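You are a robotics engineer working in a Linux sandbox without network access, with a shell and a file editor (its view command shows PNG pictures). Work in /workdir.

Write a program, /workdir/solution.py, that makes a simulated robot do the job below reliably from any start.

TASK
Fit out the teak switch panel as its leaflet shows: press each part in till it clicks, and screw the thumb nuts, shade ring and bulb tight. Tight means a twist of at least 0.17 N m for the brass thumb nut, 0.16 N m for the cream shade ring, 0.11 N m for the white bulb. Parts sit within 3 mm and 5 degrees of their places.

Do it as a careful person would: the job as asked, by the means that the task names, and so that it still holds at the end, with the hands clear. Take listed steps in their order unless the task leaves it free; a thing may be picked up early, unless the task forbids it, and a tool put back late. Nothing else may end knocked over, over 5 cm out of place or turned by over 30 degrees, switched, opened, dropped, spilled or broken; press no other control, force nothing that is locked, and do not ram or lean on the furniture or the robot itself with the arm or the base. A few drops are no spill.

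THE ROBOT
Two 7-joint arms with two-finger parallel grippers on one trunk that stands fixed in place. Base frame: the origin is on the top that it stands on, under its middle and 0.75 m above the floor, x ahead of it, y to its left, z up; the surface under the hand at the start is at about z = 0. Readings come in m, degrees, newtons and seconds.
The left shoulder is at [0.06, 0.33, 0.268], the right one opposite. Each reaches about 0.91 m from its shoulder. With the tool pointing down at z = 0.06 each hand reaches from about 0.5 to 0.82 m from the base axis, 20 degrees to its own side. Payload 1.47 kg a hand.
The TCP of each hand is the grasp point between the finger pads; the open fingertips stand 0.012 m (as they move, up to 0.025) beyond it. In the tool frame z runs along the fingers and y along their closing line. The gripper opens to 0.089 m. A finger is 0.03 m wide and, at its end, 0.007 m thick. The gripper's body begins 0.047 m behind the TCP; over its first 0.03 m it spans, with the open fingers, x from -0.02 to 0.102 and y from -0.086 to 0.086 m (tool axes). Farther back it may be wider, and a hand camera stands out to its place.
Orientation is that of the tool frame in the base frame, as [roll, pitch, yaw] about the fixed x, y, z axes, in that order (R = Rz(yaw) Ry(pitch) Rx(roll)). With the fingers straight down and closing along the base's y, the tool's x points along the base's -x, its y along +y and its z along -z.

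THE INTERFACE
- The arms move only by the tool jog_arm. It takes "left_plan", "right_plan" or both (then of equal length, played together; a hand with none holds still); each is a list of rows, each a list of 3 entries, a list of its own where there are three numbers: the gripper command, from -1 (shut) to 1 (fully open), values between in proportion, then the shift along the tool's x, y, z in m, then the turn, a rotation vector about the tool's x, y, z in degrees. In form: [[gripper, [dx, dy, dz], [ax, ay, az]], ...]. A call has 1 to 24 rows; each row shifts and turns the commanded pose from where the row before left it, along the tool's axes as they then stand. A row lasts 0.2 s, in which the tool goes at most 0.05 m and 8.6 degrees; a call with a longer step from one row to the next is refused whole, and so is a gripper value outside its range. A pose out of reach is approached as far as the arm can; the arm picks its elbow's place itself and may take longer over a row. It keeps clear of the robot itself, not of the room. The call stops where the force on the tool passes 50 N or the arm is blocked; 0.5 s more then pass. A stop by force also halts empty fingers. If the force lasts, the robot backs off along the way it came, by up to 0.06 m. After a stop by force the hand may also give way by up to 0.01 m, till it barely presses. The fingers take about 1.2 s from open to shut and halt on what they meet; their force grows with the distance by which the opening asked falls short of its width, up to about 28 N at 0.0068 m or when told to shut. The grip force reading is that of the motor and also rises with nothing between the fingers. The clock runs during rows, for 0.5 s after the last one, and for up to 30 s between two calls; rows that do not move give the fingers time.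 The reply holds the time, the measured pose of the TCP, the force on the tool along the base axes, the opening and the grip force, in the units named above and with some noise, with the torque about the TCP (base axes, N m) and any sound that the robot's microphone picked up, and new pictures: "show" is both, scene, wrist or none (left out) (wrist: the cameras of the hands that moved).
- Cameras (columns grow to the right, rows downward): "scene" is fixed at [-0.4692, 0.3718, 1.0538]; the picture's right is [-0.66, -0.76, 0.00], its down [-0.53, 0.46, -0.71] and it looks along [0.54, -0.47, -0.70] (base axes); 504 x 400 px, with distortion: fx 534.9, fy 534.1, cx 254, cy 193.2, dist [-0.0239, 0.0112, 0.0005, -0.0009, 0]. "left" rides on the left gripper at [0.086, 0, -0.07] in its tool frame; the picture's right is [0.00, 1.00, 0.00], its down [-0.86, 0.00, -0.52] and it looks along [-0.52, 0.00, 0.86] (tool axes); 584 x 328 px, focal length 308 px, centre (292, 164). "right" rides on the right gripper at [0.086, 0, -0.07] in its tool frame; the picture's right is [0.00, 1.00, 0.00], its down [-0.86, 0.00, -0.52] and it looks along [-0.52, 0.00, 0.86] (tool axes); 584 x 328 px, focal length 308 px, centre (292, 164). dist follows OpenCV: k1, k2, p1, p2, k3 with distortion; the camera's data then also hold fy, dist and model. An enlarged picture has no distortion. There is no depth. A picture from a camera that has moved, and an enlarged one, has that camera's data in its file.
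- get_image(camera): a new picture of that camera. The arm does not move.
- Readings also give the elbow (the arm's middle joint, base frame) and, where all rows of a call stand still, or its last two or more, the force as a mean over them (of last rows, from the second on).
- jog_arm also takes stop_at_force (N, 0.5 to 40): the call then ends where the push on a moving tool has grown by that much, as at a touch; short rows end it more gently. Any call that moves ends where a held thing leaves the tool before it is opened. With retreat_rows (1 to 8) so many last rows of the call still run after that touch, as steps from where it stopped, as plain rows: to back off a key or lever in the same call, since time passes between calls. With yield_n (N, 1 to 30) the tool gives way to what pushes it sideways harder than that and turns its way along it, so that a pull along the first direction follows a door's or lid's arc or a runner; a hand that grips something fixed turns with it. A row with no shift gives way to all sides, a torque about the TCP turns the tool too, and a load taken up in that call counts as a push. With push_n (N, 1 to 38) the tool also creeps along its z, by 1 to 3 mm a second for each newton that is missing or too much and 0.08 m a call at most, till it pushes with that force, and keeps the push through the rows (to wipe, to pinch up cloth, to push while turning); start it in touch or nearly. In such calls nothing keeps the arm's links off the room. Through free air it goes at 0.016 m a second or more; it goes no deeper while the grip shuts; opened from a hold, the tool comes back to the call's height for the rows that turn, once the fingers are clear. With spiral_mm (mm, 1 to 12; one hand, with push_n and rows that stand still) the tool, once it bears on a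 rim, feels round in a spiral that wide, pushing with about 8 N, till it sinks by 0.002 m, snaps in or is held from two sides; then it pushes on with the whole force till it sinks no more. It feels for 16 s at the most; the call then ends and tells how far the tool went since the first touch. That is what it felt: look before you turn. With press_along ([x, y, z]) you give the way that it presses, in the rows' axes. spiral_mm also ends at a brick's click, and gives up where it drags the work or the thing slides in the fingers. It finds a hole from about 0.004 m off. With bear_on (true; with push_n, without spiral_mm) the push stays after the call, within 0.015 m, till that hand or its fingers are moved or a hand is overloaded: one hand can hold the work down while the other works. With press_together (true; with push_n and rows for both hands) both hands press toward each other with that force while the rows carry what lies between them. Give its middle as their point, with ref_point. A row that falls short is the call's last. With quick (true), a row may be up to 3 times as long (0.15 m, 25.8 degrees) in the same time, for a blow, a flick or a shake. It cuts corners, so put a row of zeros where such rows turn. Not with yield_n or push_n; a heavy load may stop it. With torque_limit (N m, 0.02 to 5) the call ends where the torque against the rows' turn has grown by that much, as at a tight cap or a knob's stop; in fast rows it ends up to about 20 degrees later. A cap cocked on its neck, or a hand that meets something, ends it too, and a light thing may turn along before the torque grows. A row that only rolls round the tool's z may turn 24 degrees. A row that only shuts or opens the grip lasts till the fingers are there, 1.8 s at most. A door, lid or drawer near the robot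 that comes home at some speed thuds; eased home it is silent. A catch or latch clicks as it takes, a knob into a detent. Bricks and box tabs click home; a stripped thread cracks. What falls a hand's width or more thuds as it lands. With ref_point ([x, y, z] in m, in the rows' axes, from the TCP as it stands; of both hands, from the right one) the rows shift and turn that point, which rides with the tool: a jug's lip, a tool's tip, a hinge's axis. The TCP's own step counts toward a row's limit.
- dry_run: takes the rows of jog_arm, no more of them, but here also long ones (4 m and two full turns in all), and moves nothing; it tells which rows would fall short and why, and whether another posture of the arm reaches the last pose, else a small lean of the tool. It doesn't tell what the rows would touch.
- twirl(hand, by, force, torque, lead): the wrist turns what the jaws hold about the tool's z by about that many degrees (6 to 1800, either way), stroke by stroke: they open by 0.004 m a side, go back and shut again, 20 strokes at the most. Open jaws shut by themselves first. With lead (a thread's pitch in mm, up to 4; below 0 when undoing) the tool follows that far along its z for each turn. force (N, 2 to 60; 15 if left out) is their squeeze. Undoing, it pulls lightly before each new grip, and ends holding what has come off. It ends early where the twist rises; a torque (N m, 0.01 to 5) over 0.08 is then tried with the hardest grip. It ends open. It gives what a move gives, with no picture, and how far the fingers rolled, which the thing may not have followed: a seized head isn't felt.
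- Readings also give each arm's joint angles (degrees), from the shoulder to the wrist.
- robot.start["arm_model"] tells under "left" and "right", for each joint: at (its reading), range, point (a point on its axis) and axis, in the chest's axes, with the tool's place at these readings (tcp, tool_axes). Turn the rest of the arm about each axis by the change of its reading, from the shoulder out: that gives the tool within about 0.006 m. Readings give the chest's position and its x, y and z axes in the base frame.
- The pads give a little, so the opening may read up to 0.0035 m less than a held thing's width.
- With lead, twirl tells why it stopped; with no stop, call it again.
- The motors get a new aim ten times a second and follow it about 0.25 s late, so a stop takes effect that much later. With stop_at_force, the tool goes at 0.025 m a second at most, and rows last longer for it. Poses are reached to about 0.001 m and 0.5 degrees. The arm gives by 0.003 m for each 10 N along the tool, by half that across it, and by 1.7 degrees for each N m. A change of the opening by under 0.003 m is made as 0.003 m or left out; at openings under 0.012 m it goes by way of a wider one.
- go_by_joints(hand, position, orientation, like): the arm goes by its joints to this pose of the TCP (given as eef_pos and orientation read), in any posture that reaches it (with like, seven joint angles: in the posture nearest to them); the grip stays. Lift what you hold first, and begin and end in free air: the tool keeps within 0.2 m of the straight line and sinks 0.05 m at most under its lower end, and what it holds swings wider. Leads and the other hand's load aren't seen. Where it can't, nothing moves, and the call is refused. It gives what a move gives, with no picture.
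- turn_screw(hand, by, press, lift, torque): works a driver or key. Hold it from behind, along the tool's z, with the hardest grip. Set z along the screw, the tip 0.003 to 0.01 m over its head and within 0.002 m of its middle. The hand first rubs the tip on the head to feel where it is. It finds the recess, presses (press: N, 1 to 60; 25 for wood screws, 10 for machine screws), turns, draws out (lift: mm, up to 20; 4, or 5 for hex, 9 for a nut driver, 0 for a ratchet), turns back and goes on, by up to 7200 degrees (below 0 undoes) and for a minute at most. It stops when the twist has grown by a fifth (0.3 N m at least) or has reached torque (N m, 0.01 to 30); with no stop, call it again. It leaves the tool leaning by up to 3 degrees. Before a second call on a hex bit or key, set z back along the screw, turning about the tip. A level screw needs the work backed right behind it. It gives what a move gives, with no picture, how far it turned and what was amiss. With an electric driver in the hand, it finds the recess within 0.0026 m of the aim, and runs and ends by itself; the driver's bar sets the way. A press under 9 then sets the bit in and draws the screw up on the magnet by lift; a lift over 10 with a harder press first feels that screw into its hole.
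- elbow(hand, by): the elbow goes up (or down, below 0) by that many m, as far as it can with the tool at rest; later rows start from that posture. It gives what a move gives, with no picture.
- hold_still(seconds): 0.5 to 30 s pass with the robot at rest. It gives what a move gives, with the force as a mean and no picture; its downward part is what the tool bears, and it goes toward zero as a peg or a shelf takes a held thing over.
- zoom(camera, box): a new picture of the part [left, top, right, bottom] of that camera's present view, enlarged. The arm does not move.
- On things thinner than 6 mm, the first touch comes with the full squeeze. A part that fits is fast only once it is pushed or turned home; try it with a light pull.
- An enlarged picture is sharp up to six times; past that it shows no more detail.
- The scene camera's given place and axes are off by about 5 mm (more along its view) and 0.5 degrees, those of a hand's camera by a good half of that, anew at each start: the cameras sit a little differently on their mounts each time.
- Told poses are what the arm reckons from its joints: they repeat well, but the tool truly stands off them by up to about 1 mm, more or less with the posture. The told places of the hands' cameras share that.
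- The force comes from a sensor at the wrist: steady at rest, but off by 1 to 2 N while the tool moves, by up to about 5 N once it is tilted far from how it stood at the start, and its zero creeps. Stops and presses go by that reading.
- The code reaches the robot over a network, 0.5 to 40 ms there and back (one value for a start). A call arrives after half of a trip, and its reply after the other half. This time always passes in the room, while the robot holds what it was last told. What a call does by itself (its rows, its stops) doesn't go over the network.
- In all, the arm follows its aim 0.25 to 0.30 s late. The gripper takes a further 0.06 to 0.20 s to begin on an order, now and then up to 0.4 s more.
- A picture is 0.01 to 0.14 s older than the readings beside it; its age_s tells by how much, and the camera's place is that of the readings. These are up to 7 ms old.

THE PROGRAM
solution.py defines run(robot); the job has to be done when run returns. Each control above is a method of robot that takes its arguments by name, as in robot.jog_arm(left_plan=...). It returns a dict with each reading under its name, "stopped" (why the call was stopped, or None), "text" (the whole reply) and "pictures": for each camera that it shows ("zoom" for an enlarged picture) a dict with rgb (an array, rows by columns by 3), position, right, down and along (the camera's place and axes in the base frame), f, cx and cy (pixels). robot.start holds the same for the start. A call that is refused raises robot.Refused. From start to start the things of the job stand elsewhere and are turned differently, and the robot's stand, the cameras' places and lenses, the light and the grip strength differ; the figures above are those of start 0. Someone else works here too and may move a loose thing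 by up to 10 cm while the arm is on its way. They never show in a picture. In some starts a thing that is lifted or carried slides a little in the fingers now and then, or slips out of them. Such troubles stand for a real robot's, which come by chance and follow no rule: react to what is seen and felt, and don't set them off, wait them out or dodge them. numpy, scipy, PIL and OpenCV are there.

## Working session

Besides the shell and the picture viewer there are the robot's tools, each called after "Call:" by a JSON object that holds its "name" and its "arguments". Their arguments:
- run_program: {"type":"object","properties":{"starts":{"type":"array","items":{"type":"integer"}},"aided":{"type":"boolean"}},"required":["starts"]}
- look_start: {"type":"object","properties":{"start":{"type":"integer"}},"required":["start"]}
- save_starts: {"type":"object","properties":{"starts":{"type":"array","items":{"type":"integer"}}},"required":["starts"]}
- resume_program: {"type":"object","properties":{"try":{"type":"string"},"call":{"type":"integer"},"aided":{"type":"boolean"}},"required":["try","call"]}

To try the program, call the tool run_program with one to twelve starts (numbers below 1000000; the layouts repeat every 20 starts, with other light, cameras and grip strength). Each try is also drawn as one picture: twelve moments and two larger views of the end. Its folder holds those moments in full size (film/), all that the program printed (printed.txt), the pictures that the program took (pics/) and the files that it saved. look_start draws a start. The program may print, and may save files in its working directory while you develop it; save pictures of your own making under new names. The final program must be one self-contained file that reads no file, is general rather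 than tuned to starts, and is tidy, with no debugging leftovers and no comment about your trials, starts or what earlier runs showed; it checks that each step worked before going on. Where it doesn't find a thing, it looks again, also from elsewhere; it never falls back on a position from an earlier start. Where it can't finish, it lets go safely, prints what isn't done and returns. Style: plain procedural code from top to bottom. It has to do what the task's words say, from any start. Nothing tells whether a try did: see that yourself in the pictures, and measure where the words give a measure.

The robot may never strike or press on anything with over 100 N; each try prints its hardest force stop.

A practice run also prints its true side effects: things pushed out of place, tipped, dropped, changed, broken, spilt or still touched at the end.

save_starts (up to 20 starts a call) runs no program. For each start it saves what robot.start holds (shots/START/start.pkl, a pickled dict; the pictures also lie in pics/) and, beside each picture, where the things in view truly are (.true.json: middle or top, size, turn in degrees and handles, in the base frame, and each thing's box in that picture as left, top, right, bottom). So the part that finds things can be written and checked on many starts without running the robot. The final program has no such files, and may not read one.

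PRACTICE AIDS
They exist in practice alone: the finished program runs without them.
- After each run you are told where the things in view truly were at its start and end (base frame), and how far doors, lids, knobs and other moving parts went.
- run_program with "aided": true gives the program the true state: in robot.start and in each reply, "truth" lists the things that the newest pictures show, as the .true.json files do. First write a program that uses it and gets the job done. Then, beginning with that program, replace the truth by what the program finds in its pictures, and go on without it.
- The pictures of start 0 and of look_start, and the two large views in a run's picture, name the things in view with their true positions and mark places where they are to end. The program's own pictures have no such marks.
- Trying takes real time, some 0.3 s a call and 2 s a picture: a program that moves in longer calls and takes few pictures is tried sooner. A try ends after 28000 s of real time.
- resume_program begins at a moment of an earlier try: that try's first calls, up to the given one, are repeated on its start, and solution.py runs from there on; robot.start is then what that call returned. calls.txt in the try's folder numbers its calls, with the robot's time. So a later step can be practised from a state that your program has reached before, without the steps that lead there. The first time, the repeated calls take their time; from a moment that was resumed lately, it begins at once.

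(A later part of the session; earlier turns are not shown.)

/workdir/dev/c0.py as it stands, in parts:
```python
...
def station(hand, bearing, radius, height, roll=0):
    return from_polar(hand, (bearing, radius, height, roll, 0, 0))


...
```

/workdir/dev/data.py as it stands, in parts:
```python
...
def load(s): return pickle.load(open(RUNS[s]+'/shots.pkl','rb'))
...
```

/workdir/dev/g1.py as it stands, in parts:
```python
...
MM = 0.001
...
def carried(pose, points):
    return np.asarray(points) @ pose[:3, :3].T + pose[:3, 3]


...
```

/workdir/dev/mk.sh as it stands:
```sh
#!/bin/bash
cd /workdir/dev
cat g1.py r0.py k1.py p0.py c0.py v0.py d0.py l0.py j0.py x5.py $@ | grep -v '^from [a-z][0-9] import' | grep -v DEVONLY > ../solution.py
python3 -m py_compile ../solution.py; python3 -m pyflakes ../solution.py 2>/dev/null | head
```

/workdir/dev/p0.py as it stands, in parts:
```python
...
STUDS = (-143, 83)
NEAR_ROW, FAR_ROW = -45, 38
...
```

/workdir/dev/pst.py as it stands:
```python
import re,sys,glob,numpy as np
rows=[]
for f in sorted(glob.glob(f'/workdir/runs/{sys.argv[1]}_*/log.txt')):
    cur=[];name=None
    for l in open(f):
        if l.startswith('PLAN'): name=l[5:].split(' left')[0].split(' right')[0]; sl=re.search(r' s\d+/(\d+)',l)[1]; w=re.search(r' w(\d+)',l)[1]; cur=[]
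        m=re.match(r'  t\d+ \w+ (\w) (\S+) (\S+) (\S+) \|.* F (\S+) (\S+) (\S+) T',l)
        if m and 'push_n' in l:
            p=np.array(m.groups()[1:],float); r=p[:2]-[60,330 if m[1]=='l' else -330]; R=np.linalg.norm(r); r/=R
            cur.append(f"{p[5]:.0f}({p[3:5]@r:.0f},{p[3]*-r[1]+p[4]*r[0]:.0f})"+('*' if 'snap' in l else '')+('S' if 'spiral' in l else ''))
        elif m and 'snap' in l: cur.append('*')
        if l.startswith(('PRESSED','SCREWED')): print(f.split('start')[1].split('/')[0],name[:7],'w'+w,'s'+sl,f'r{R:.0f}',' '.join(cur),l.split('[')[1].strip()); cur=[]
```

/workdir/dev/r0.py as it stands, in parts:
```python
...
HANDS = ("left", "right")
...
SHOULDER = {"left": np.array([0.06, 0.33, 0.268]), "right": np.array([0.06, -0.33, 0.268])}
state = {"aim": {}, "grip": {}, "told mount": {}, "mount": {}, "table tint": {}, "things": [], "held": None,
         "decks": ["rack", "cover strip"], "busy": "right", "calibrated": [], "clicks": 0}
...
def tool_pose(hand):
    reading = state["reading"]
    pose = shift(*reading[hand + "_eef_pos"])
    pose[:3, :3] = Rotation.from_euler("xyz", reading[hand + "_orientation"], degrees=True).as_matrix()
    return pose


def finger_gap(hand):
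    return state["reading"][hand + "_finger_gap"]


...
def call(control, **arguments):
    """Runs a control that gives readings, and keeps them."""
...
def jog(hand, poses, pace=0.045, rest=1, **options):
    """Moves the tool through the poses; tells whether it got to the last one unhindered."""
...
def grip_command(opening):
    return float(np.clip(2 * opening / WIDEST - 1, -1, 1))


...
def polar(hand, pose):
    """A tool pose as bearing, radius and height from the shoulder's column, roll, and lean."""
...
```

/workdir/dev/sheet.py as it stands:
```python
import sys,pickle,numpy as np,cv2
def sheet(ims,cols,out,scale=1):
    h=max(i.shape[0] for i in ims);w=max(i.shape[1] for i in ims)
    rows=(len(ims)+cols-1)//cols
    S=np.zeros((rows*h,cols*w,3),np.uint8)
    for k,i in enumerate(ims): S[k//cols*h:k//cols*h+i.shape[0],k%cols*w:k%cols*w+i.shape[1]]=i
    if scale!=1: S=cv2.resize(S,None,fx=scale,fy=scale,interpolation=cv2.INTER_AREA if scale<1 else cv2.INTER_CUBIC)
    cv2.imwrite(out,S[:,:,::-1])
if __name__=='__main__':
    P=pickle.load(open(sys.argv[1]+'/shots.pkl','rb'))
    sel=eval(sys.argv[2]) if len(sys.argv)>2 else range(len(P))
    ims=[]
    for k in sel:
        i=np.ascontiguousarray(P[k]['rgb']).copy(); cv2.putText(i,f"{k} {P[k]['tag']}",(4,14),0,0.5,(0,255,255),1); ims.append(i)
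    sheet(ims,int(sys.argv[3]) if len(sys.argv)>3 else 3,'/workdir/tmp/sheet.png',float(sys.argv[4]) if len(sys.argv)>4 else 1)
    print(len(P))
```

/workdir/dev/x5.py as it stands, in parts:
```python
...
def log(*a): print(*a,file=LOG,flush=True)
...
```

View /workdir/start0/pics/000_scene.png

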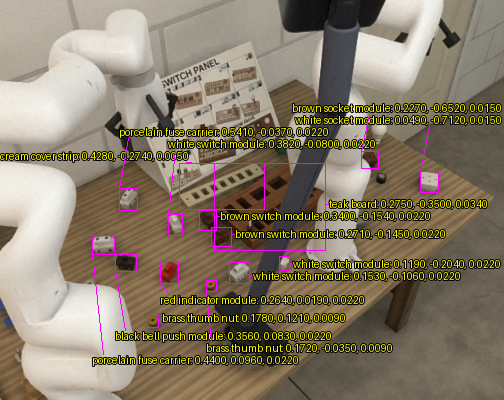

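```bash
cd /workdir; grep -n 'twirl' runs/022_start10/calls.txt | head; sed -n 648,656p runs/022_start10/log.txt | cut -c1-260; cat dev/x6.py | head -30; cat runs/023_start7/log.txt | cut -c1-260 | head -20
cd dev; cat > t12.py <<'E'
from data import *
from d0 import *
for s in range(20):
    K,S,F,bare,top=pickle.load(open(f'/workdir/tmp/found{s}.pkl','rb'))
    B=K[0]['pose']
    out=[]
    for x,y in [(STUDS[0],NEAR_ROW),(STUDS[1],NEAR_ROW),(112,FAR_ROW)]:
        p=carried(B,np.array([x,y,0])*MM)
        out.append(' '.join(f'{np.linalg.norm(p[:2]-SHOULDER[h][:2]):.3f}' for h in HANDS))
    print(s,' | '.join(out))
E
python3 t12.py
```

```text
436:436 589.5 s twirl
437:437 667.3 s twirl
470:470 762.0 s twirl
471:471 822.6 s twirl
472:472 824.6 s twirl
SHOT 68
HELD thumb nut [-0.76  0.03  0.74] [-0.  -0.5  0. ] 0.82 1
BOARD [ 0.15  0.06 -0.02] 0.78
LINE [0.696 0.182 0.42 ] 0.32
  t698 jog r 250.3 -342.0 101.1 | -179.9 -0.7 91.6 F -0.1 0.1 -0.4 T -0.08 0.02 0.00 g 0.022 21.8 q 16 -59 -29 179 -28 60 -76 {'stop_at_force': 4.0} STOP 
  t700 jog r 250.2 -343.0 100.0 | -179.8 -0.9 91.5 F -3.4 -3.7 4.7 T -0.23 0.17 0.00 g 0.022 21.9 q 16 -59 -29 179 -28 60 -77 {'push_n': 6}  
LOW [ 0.604 -1.282  8.08 ]
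  t762 twi r 250.3 -340.2 91.6 | 179.9 0.9 -149.3 F 0.5 0.5 -0.4 T -0.08 0.07 0.00 g 0.0345 0.0 q -21 -58 26 180 27 57 128 {'by': 1800, 'force': 15, 'torque': 0.24, 'lead': 1.0}  ['fingers rolled: 1140.0', 'strokes: 7']
  t823 twi r 282.6 -337.0 113.8 | 179.7 0.8 -155.7 F 0.3 0.4 0.0 T -0.07 0.05 0.00 g 0.0 18.4 q -35 -54 39 172 37 60 126 {'by': 1800, 'force': 15, 'torque': 0.24, 'lead': 1.0} STOP ['fingers rolled: 547.0', 'strokes: 6', 'stopped: the grip shut on nothing']
import re
def run(robot):
    state.update(robot=robot, reading=robot.start)
    for hand in HANDS:
        state["aim"][hand], state["grip"][hand] = tool_pose(hand), 0.0
    def goj(hand,pose,flipped=False):
        try:
            call("go_by_joints", hand=hand, position=pose[:3, 3].tolist(), like=easiest_posture(hand, pose,flipped)["joints"].tolist(),
             orientation=Rotation.from_matrix(pose[:3, :3]).as_euler("xyz", degrees=True).tolist())
        except robot.Refused as e: log("REFUSED",e)
    def dry(hand,poses):
        rows = rows_through(state["aim"][hand], poses, state["grip"][hand], 1.0, 170)
        t=robot.dry_run(**{hand + "_plan": rows})["text"]
        m=re.search(r'\(row (\d+): the arm (.*?); short by (\S+) m and (\S+)',t)
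        return (int(m[1]),m[2][-10:],float(m[3]),float(m[4])) if m else None
    goj("left",station("left",85,0.52,0.3,0))
    goj("right",station("right",0,0.27,0.33,0))
    goj("right",station("right",0,0.23,0.26,60),True)
    for z in (0.035,0.085,0.15,0.25):
        log("OWN flipped",z,[(a,(lambda d:d and (d[0],d[1],round(0.05+d[2],3)))(dry("right",[station("right",0,0.25,z,a),station("right",0,0.05,z,a)]))) for a in (-20,0,45,90,115,135,170)])
    jog("right",[station("right",0,0.2,0.2,60),station("right",0,0.156,0.13,60)])
    for a in (-15,110,-15,110,-15,110):
        jog("right",[station("right",0,0.156,0.13,a)])
    jog("right",[station("right",0,0.23,0.26,60)])
    goj("right",station("right",0,0.27,0.33,0))
    for z in (0.035,0.085,0.15,0.25):
        log("OWN",z,[(a,(lambda d:d and (d[0],d[1],round(0.05+d[2],3)))(dry("right",[station("right",0,0.28,z,a),station("right",0,0.05,z,a)]))) for a in (0,45,90,135,165)])
    for pb in (-85,-130):
        goj("right",station("right",pb,0.52,0.3,0))
        goj("left",station("left",-45,0.4,0.25,0))
  t378 jog r 236.8 -216.8 81.9 | 179.9 12.0 89.6 F -1.2 -1.2 7.1 T -0.07 0.01 0.03 g 0.0228 28.1 q 57 -35 -19 171 -25 53 -31 {'push_n': 8, 'yield_n': 1}  
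  t380 jog r 236.8 -217.0 80.4 | 179.9 11.9 89.6 F 0.0 -0.3 10.9 T -0.06 -0.07 0.03 g 0.0228 28.3 q 57 -34 -20 172 -25 52 -31 {'push_n': 12, 'yield_n': 1}  
  t381 jog r 236.8 -216.9 79.9 | 180.0 11.8 89.6 F -0.4 0.3 11.0 T -0.04 -0.05 0.02 g 0.0228 28.1 q 57 -34 -20 172 -25 52 -31 {'push_n': 12, 'yield_n': 1}  
  t383 jog r 236.9 -217.1 76.2 | -179.9 11.7 89.6 F -1.8 -1.7 17.2 T 0.02 0.04 0.04 g 0.0228 28.1 q 57 -34 -20 172 -26 51 -31 {'push_n': 17, 'yield_n': 1}  ['heard: snap']
  t385 jog r 236.8 -217.4 76.0 | 179.9 11.4 89.6 F -1.9 -0.6 24.0 T 0.06 0.05 0.02 g 0.0228 27.8 q 56 -34 -20 172 -26 51 -31 {'push_n': 22, 'yield_n': 1}  
  t387 jog r 236.7 -217.5 76.0 | 179.7 11.3 89.5 F 2.0 1.8 19.1 T 0.07 -0.01 0.01 g 0.0228 27.9 q 56 -34 -20 172 -26 51 -31 {'push_n': 22, 'yield_n': 1}  
0 0.561 0.212 | 0.780 0.199 | 0.829 0.285
1 0.258 0.486 | 0.454 0.279 | 0.516 0.310
2 0.470 0.277 | 0.686 0.167 | 0.738 0.252
3 0.656 0.177 | 0.875 0.260 | 0.925 0.340
4 0.270 0.485 | 0.463 0.280 | 0.526 0.314
5 0.563 0.214 | 0.781 0.202 | 0.831 0.288
6 0.457 0.271 | 0.677 0.158 | 0.725 0.243
7 0.468 0.286 | 0.682 0.171 | 0.736 0.256
8 0.338 0.419 | 0.540 0.234 | 0.600 0.288
9 0.759 0.197 | 0.982 0.360 | 1.025 0.430
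10 0.484 0.281 | 0.700 0.191 | 0.752 0.278
11 0.563 0.190 | 0.784 0.190 | 0.830 0.275
12 0.355 0.391 | 0.565 0.218 | 0.621 0.280
13 0.449 0.306 | 0.665 0.193 | 0.717 0.276
14 0.382 0.362 | 0.594 0.198 | 0.649 0.266
15 0.819 0.287 | 0.611 0.289 | 0.551 0.233
16 0.476 0.272 | 0.693 0.173 | 0.744 0.259
17 0.603 0.210 | 0.822 0.239 | 0.871 0.324
18 0.482 0.298 | 0.690 0.186 | 0.748 0.270
19 0.564 0.214 | 0.782 0.202 | 0.832 0.289
```

```bash
cd /workdir/dev; cat > x6.py <<'E'
def run(robot):
    state.update(robot=robot, reading=robot.start)
    for hand in HANDS:
        state["aim"][hand], state["grip"][hand] = tool_pose(hand), -1.0
    hand="right"
    centre=tool_pose(hand)[:3,3].copy()
    def at(roll):
        p=polar(hand,tool_pose(hand))
        pose=station(hand,p[0],p[1],p[2],roll); pose[:2,3]=centre[:2]
        return pose
    for k in range(32):
        r=call("twirl",hand=hand,by=90,force=15,torque=0.24,lead=1.0)
        state["aim"][hand], state["grip"][hand] = tool_pose(hand), grip_command(finger_gap(hand))
        if k==0: log(r["text"])
        if r["stopped"]: break
        jog(hand,[at(45)])
    for k in range(2):
        jog(hand,[at(0)])
        r=call("twirl",hand=hand,by=30,force=15,torque=0.24,lead=1.0)
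        state["aim"][hand], state["grip"][hand] = tool_pose(hand), grip_command(finger_gap(hand))
E
./mk.sh x6.py
```

```text
(no output)
```

Call:
{"name": "resume_program", "arguments": {"try": "runs/022_start10", "call": 469, "aided": true}}

```text
start 10: the program ran to its end; ended at 1003 s after 55 calls; force stops 0; side effects: none; picture: runs/025_start10/film.png
truly, at the start (base frame, m): teak board middle [0.292, -0.258, 0.034], turned -88.0 degrees; cream cover strip middle [0.425, -0.22, 0.005], turned -90.0 degrees; red indicator module middle [0.363, -0.032, 0.022], turned 115.0 degrees; white switch module middle [0.057, -0.201, 0.022], turned -26.0 degrees; white switch module middle [0.115, -0.011, 0.022], turned -34.0 degrees; brown switch module middle [0.239, 0.117, 0.022], turned -51.0 degrees; white switch module middle [0.192, 0.189, 0.022], turned -50.0 degrees; brown switch module middle [0.111, -0.11, 0.022], turned -36.0 degrees; black bell push module middle [0.381, 0.025, 0.022], turned 63.0 degrees; brass thumb nut middle [0.33, 0.087, 0.009], turned 126.0 degrees; brass thumb nut middle [0.463, 0.2, 0.009], turned -151.0 degrees; porcelain fuse carrier middle [0.066, 0.162, 0.022], turned 102.0 degrees; porcelain fuse carrier middle [0.293, -0.036, 0.022], turned -75.0 degrees; white socket module middle [0.152, -0.426, 0.015], turned -95.0 degrees; black charger middle [0.433, -0.349, 0.02], turned -32.0 degrees; green night light middle [0.308, -0.473, 0.031], turned -175.0 degrees
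truly, at the end (base frame, m): teak board middle [0.293, -0.258, 0.034], turned -88.0 degrees; cream cover strip middle [0.247, -0.229, 0.051], turned -88.0 degrees; red indicator module middle [0.244, -0.143, 0.038], turned 92.0 degrees; white switch module middle [0.248, -0.259, 0.038], turned -88.0 degrees; white switch module middle [0.245, -0.172, 0.038], turned -88.0 degrees; brown switch module middle [0.249, -0.288, 0.037], turned -88.0 degrees; white switch module middle [0.246, -0.201, 0.038], turned -88.0 degrees; brown switch module middle [0.247, -0.23, 0.038], turned -88.0 degrees; black bell push module middle [0.25, -0.317, 0.037], turned 92.0 degrees; brass thumb nut middle [0.25, -0.343, 0.065], turned 45.0 degrees; brass thumb nut middle [0.243, -0.117, 0.065], turned -144.0 degrees; porcelain fuse carrier middle [0.066, 0.162, 0.022], turned 102.0 degrees; porcelain fuse carrier middle [0.293, -0.036, 0.022], turned -75.0 degrees; white socket module middle [0.152, -0.426, 0.015], turned -95.0 degrees; brown socket module middle [0.191, -0.664, 0.015], turned -24.0 degrees; grey regulator module middle [0.205, -0.577, 0.021], turned 6.0 degrees
```

```bash
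cd /workdir; sed -e "s/{'by': \([0-9]*\).*1.0}/by\1/" -e 's/fingers rolled/rolled/' runs/025_start10/log.txt | cut -c1-230 | grep -v '^left_\|^chest' | awk 'NR<22 || NR>50'
```

```text
  t707 twi r 250.0 -341.4 97.0 | -179.2 0.0 1.5 F 0.0 0.7 -0.7 T -0.11 -0.01 -0.01 g 0.0345 0.0 q -0 -55 -6 180 -5 55 -3 by90  ['rolled: 90.0', 'strokes: 2']
clock: 706.9
right_eef_pos: [0.25, -0.3414, 0.097]
right_orientation: [-179.2, 0.0, 1.5]
right_wrist_force: [0.0, 0.7, -0.7]
right_mean force: [-0.19, 0.17, -0.82]
right_wrist_torque: [-0.11, -0.01, -0.01]
right_finger_gap: 0.0345
right_grasp_force: 0.0
right_joint angles: [-0.5, -54.8, -5.6, 180.2, -4.6, 54.6, -2.6]
right_elbow: [-0.1489, -0.3329, 0.48]
rolled: 90.0
strokes: 2
  t709 jog r 250.1 -342.7 97.5 | -179.5 -0.2 41.9 F 0.2 0.7 -0.8 T -0.10 0.03 -0.01 g 0.0345 0.0 q 6 -55 -15 180 -14 56 -37   
  t716 twi r 249.9 -342.0 96.9 | -179.8 0.4 -48.3 F 0.5 0.3 -0.4 T -0.05 0.06 0.00 g 0.0348 0.0 q -8 -55 7 180 7 55 40 by90  ['rolled: 90.0', 'strokes: 2']
  t719 jog r 250.1 -343.3 97.1 | -179.9 0.1 41.3 F 0.3 0.4 -0.9 T -0.06 0.04 0.00 g 0.0345 0.0 q 5 -55 -14 180 -14 56 -36   
  t727 twi r 249.5 -341.8 97.5 | -179.9 0.0 -48.8 F 0.4 0.3 -0.8 T -0.04 0.06 -0.01 g 0.0345 0.1 q -9 -56 8 180 8 55 40 by90  ['rolled: 90.0', 'strokes: 2']
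  t730 jog r 250.4 -343.1 97.0 | -179.9 0.5 41.6 F 0.3 0.4 -0.8 T -0.06 0.05 -0.01 g 0.0345 0.1 q 5 -55 -13 180 -13 56 -36   
  t737 twi r 249.9 -342.1 97.1 | 180.0 0.0 -48.7 F 0.2 0.3 -0.8 T -0.05 0.03 0.00 g 0.0345 0.0 q -9 -55 8 180 8 55 40 by90  ['rolled: 90.0', 'strokes: 2']
  t740 jog r 250.5 -343.1 97.4 | -179.9 0.2 41.5 F 0.3 0.9 -0.9 T -0.13 0.04 0.00 g 0.0345 0.0 q 5 -55 -13 180 -13 55 -37   
  t748 twi r 250.0 -342.2 97.0 | 179.5 0.2 -48.4 F 0.2 0.5 -1.0 T -0.09 0.03 -0.01 g 0.0345 0.1 q -9 -54 8 180 8 55 40 by90  ['rolled: 90.0', 'strokes: 2']
  t907 twi r 250.2 -342.3 94.1 | 179.8 -0.2 -49.3 F 0.8 0.3 -0.5 T -0.04 0.12 0.00 g 0.0348 0.1 q -10 -55 10 180 10 54 40 by90  ['rolled: 90.0', 'strokes: 2']
  t910 jog r 250.8 -343.2 94.0 | -179.8 -0.3 41.4 F 0.2 0.4 -0.3 T -0.07 0.03 -0.01 g 0.0345 0.0 q 4 -55 -12 180 -12 54 -38   
  t918 twi r 250.5 -342.5 94.2 | -179.8 0.0 -48.7 F 0.4 0.3 -0.5 T -0.04 0.05 -0.01 g 0.0345 0.0 q -10 -55 9 181 10 54 38 by90  ['rolled: 90.0', 'strokes: 2']
  t921 jog r 250.5 -342.8 94.2 | -179.9 0.0 41.5 F 0.2 0.4 -0.1 T -0.05 0.02 0.00 g 0.0345 0.1 q 4 -54 -11 180 -11 54 -38   
  t928 twi r 250.3 -342.6 93.8 | -179.8 0.0 -48.5 F 0.6 0.6 -0.2 T -0.09 0.09 -0.01 g 0.0348 0.1 q -10 -55 9 181 10 54 38 by90  ['rolled: 90.0', 'strokes: 2']
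  t931 jog r 250.4 -343.0 94.2 | -179.9 0.2 41.1 F 0.3 0.8 -0.2 T -0.11 0.04 0.00 g 0.0345 0.0 q 4 -54 -11 180 -11 54 -37   
  t939 twi r 250.3 -342.4 93.9 | 179.9 0.0 -48.7 F 0.3 0.8 -0.4 T -0.12 0.04 -0.01 g 0.0348 0.0 q -10 -54 10 180 10 54 39 by90  ['rolled: 90.0', 'strokes: 2']
  t942 jog r 250.7 -342.4 93.8 | -179.9 -0.2 41.3 F 0.1 0.4 -0.5 T -0.05 0.01 -0.01 g 0.0345 0.1 q 4 -55 -11 180 -11 54 -38   
  t949 twi r 250.5 -343.1 93.4 | -179.9 0.1 -48.7 F 0.4 0.7 -0.2 T -0.10 0.06 -0.01 g 0.0348 0.1 q -10 -54 9 180 10 54 38 by90  ['rolled: 90.0', 'strokes: 2']
  t952 jog r 250.6 -342.7 93.9 | -180.0 -0.1 41.0 F 0.5 0.8 -0.5 T -0.11 0.08 -0.01 g 0.0345 0.0 q 4 -54 -11 180 -11 54 -37   
  t960 twi r 250.5 -342.9 93.5 | 179.9 0.1 -49.0 F 0.3 0.5 -0.4 T -0.07 0.05 -0.01 g 0.0345 0.0 q -10 -54 10 180 10 54 39 by90  ['rolled: 90.0', 'strokes: 2']
  t963 jog r 250.2 -343.2 92.9 | -180.0 -0.2 41.0 F 0.8 0.4 -0.4 T -0.05 0.12 -0.01 g 0.0345 0.1 q 3 -55 -11 181 -11 54 -38   
  t975 twi r 250.2 -342.7 92.8 | -179.9 -0.2 24.7 F 0.7 0.4 -0.3 T -0.06 0.10 -0.01 g 0.0348 0.1 q 1 -54 -8 181 -8 53 -24 by90 STOP ['rolled: 2.0', 'strokes: 2', 'stopped: the twist at the wrist rose to the torque asked for']
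  t976 jog r 250.2 -342.8 92.4 | -180.0 -0.1 -3.8 F 0.4 0.8 -0.7 T -0.11 0.05 0.00 g 0.0348 0.0 q -3 -54 -1 181 -1 53 0   
  t989 twi r 250.2 -342.6 92.9 | 180.0 0.0 -23.9 F 0.2 0.5 -0.5 T -0.07 0.02 -0.01 g 0.0367 0.1 q -6 -54 4 181 4 53 18 by30 STOP ['rolled: 11.0', 'strokes: 2', 'stopped: the twist at the wrist rose to the torque asked for']
  t990 jog r 250.2 -342.7 92.9 | -179.9 0.0 -3.5 F 0.4 0.6 -0.3 T -0.09 0.06 -0.01 g 0.0367 0.1 q -3 -54 -1 181 -1 53 0   
  t1003 twi r 250.3 -342.7 92.6 | 180.0 0.0 -23.7 F 0.5 0.4 -0.5 T -0.06 0.07 -0.01 g 0.0367 0.0 q -6 -54 4 181 4 53 17 by30 STOP ['rolled: 18.0', 'strokes: 2', 'stopped: the twist at the wrist rose to the torque asked for']
```

```bash
cd /workdir; grep -n -B4 -A6 'PRESSED' runs/022_start1/log.txt | sed -n 13,24p | cut -c1-220; cd dev; python3 pst.py 022 2>&1 | tail -22 | cut -c1-200
```

```text
290-  t246 jog l 220.8 72.8 66.6 | 179.8 12.5 -92.3 F -1.9 3.2 9.3 T 0.08 0.04 0.02 g 0.0461 27.5 q 40 -7 22 153 -5 44 -26 {'push_n': 12}  
291-LOW [ 0.677 -0.049  4.839]
292-  t248 jog l 220.6 72.4 63.5 | 179.8 12.7 -92.3 F -4.7 5.4 21.6 T 0.32 0.12 0.04 g 0.0461 27.1 q 40 -6 22 152 -6 44 -26 {'push_n': 22}  
293-  t250 jog l 220.9 72.0 61.9 | 179.7 13.1 -92.2 F -6.4 9.0 30.6 T 0.43 0.15 0.04 g 0.0461 27.7 q 40 -5 22 152 -6 44 -26 {'push_n': 32}  ['heard: snap']
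294:PRESSED [ 0.777 -0.849  0.139] 1
295-  t251 jog l 220.7 72.1 61.8 | 179.7 13.1 -92.2 F -0.2 0.3 0.2 T -0.06 -0.02 0.00 g 0.0545 0.0 q 40 -5 22 152 -6 44 -26   
296-  t253 jog l 220.4 73.3 111.4 | 179.8 12.4 -92.1 F -0.2 0.1 0.0 T -0.01 -0.01 0.00 g 0.0545 0.1 q 41 -14 21 150 -2 54 -30   
297-  t254 jog l 220.3 73.4 111.2 | 179.8 12.4 -92.2 F -0.3 0.2 0.1 T -0.02 -0.03 0.00 g 0.0545 0.0 q 41 -14 21 150 -2 54 -30   
298-SETTLE 0.010807867504739317 0.7071066932322733
299-  t254 jog l 220.3 73.4 111.3 | 179.8 12.4 -92.2 F -0.3 0.1 0.0 T -0.01 -0.03 -0.01 g 0.0545 0.0 q 41 -14 21 150 -2 54 -30   
300-SHOT 26
--
6 white m w46 s0 r534 12(-7,-0) 22(-12,1)* 0.293 -0.048  0.237] 1
6 brown m w46 s12 r564 11(-8,-0) 22(-14,-0)* 0.595 -0.492 -0.373] 1
6 white m w46 s12 r177 13(-4,-0) 19(-7,0)* 0.628 0.999 0.899] 1
6 brown m w13 s22 r621 11(-7,0) 23(-13,0)* 0.462 -1.076  0.311] 1
6 bell mo w46 s22 r159 11(-3,-3) 23(-8,-7)* 0.769 -0.181 -0.307] 1
6 thumb n w24 s0 r274 4(-1,0) 0.031 -0.944 -0.614] True
7 red mod w46 s12 r491 13(-7,1) 23(-13,1)* 0.568  0.656 -1.145] 1
7 white m w46 s12 r518 12(-5,0) 22(-11,0)* 0.361 -0.461 -0.061] 1
7 white m w46 s0 r228 13(-6,4) 21(-9,4)* 0.315 0.709 0.901] 1
7 brown m w23 s12 r212 11(-5,0) 21(-9,0) 32(-12,2) 0.486  2.177 -1.189] 0
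7 white m w46 s12 r603 11(-9,1) 22(-15,2)* 0.249 -1.046 -0.07 ] 1
7 brown m w46 s12 r632 12(-10,-0) 21(-15,-0)* 0.737 -1.358 -0.509] 1
7 bell mo w46 s12 r661 10(-9,2) 21(-14,2)* 0.348 -0.677 -1.436] 1
8 red mod w46 s12 r359 11(-6,0) 22(-10,0)* 0.787  0.59  -1.513] 1
8 white m w46 s12 r385 12(-2,-2) 22(-6,-2) 28(-8,-3)* 0.726 -1.721 -1.561] 1
8 white m w46 s12 r409 12(-4,-1) 22(-6,-0) 1(-0,0)* 0.325 -1.959 -1.244] 1
9 white m w46 s12 r223 14(-4,1) 21(-7,3)* 0.791 -0.745  0.415] 1
9 white m w46 s12 r243 11(-5,-4) 22(-8,-3) 28(-9,-3)* 0.99  -1.695 -1.379] 1
9 brown m w23 s22 r268 10(-4,-0) 22(-7,0) 27(-8,-2) 1.067 -2.29  -0.547] 0
9 white m w13 s0 r287 12(-5,-1) 22(-9,-1)* 0.579 -0.101  0.537] 1
9 brown m w46 s12 r312 11(-4,2) 21(-8,2)* 0.459 -0.522 -0.064] 1
9 bell mo w46 s12 r336 10(-6,2) 22(-11,0)* 0.644  0.421 -1.078] 1
```

```bash
cd /workdir; for s in 021_start0 022_start1 022_start5; do awk '/===== \(.knob/,/===== \(.charger/' runs/$s/log.txt | grep -v 'SHOT\|SPOT\|BOARD' | grep -A3 'PLAN\|HELD\|LOW\|PRESSED\|SEEN' | grep -v '^--' | cut -c1-150 | grep -v '^  t.* g 0.0[4-9]' | tail -12; echo; done
```

```text
HELD knob [-0.12 -0.16  0.13] [-0.   0.4 -0. ] 0.75 1
LINE [ 0.211 -0.522 -0.833] 0.64
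  t1120 jog r 227.1 -479.3 86.8 | -179.9 13.9 -120.9 F 0.1 -0.6 -0.2 T 0.12 0.07 0.02 g 0.0281 27.5 q -56 -33 5 172 21 49 54 {'stop_at_force': 7.0} ST
  t1122 jog r 227.5 -480.2 85.7 | 179.6 14.0 -120.9 F -5.4 1.9 11.3 T 0.21 0.23 0.04 g 0.0281 28.4 q -56 -32 5 171 21 49 54 {'push_n': 12}  
LOW [ 1.409 -1.023  7.648]
  t1124 jog r 226.5 -478.7 76.4 | -178.3 13.8 -120.9 F 1.4 -1.1 -0.5 T 0.09 0.10 0.03 g 0.0281 27.8 q -55 -33 4 174 23 45 52 {'push_n': 12, 'spiral_mm
SPIRAL [ 0.409  0.477 -1.652]
PRESSED [ 0.409  0.477 -1.652] 1
  t1125 jog r 226.5 -478.7 76.3 | -178.3 13.8 -120.9 F 0.9 -0.7 -0.6 T 0.10 0.11 0.03 g 0.0347 0.1 q -55 -33 4 174 23 45 52   
  t1126 jog r 226.4 -478.4 136.0 | -178.3 13.8 -120.9 F 0.7 -1.0 -0.7 T 0.13 0.08 0.02 g 0.0347 0.0 q -58 -44 4 169 18 61 56   
SEEN knob [(0.2, 0.77), (0.3, 0.76), (6.0, 0.35), (8.7, 0.29)]
===== ('charger', (-38, 38, 29.5)) 1126 81

LINE [ 0.443  0.107 -0.234] 0.47
  t1338 jog r 210.9 -150.9 83.9 | 179.9 -0.4 -2.5 F 0.1 0.2 1.0 T -0.05 0.07 0.01 g 0.0281 28.3 q 20 -41 38 172 33 47 30 {'stop_at_force': 7.0} STOP 
  t1340 jog r 210.8 -151.0 83.2 | 179.7 -0.1 -2.5 F -6.4 -3.6 13.7 T -0.17 0.27 0.00 g 0.0281 27.6 q 20 -40 38 172 33 47 30 {'push_n': 12}  
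LOW [-0.143  0.093  8.834]
  t1342 jog r 209.6 -151.6 74.1 | -179.5 -1.6 -2.4 F 1.7 1.3 1.4 T -0.16 0.04 0.00 g 0.0281 28.1 q 22 -40 39 174 35 43 30 {'push_n': 12, 'spiral_mm': 
SPIRAL [-1.343 -0.507 -0.266]
PRESSED [-1.343 -0.507 -0.266] 1
  t1343 jog r 209.6 -151.6 74.0 | -179.5 -1.6 -2.4 F 0.5 0.4 0.6 T -0.05 0.04 0.01 g 0.0348 0.0 q 22 -40 39 174 35 43 30   
  t1344 jog r 209.4 -151.6 134.5 | -179.4 -1.7 -2.4 F 0.6 0.4 0.6 T -0.05 0.06 0.00 g 0.0348 0.2 q 22 -53 32 169 28 60 31   
  t1345 jog r 209.4 -151.5 134.4 | -179.5 -1.6 -2.4 F 0.5 0.3 0.6 T -0.04 0.04 0.01 g 0.0348 0.0 q 22 -53 32 169 28 60 31   
SEEN knob [(0.8, 0.81), (0.9, 0.81), (4.3, 0.59), (10.2, 0.39)]
===== ('charger', (-38, 38, 29.5)) 1345 93

HELD knob [-0.12 -0.02  0.14] [-0.  0.  0.] 0.66 1
LINE [ 0.242 -0.4   -0.194] 0.38
  t1303 jog r 230.3 -482.2 86.6 | 179.9 10.5 -122.2 F -0.6 0.0 0.6 T 0.01 -0.13 0.03 g 0.0275 27.9 q -52 -34 3 172 16 46 61 {'stop_at_force': 7.0} STO
  t1305 jog r 230.6 -482.4 78.8 | 179.8 10.7 -122.2 F -3.5 4.7 12.9 T 0.12 0.01 0.06 g 0.0275 27.8 q -51 -32 3 172 17 44 60 {'push_n': 12}  
LOW [0.958 0.2   0.994]
  t1307 jog r 230.4 -482.7 77.4 | 179.8 10.7 -122.2 F -6.0 8.1 21.5 T 0.21 0.05 0.10 g 0.0275 27.5 q -51 -31 3 173 17 43 60 {'push_n': 22}  ['heard: s
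PRESSED [ 0.758 -0.1   -0.406] 1
  t1308 jog r 230.4 -482.6 77.4 | 179.8 10.7 -122.2 F -0.1 -0.2 0.8 T -0.01 -0.04 0.04 g 0.0355 0.0 q -51 -32 3 173 17 43 60   
  t1310 jog r 229.5 -482.2 130.0 | -179.8 10.7 -122.1 F -0.3 -0.3 0.4 T 0.01 -0.08 0.03 g 0.0355 0.1 q -53 -42 2 169 14 58 63   
  t1311 jog r 229.6 -482.2 129.9 | -179.8 10.7 -122.1 F -0.4 -0.2 0.4 T 0.00 -0.09 0.03 g 0.0355 0.0 q -53 -42 2 169 14 58 63   
SEEN knob [(-0.1, 0.76), (0.8, 0.73), (5.9, 0.36), (8.4, 0.32)]
===== ('charger', (-38, 38, 29.5)) 1312 87
```

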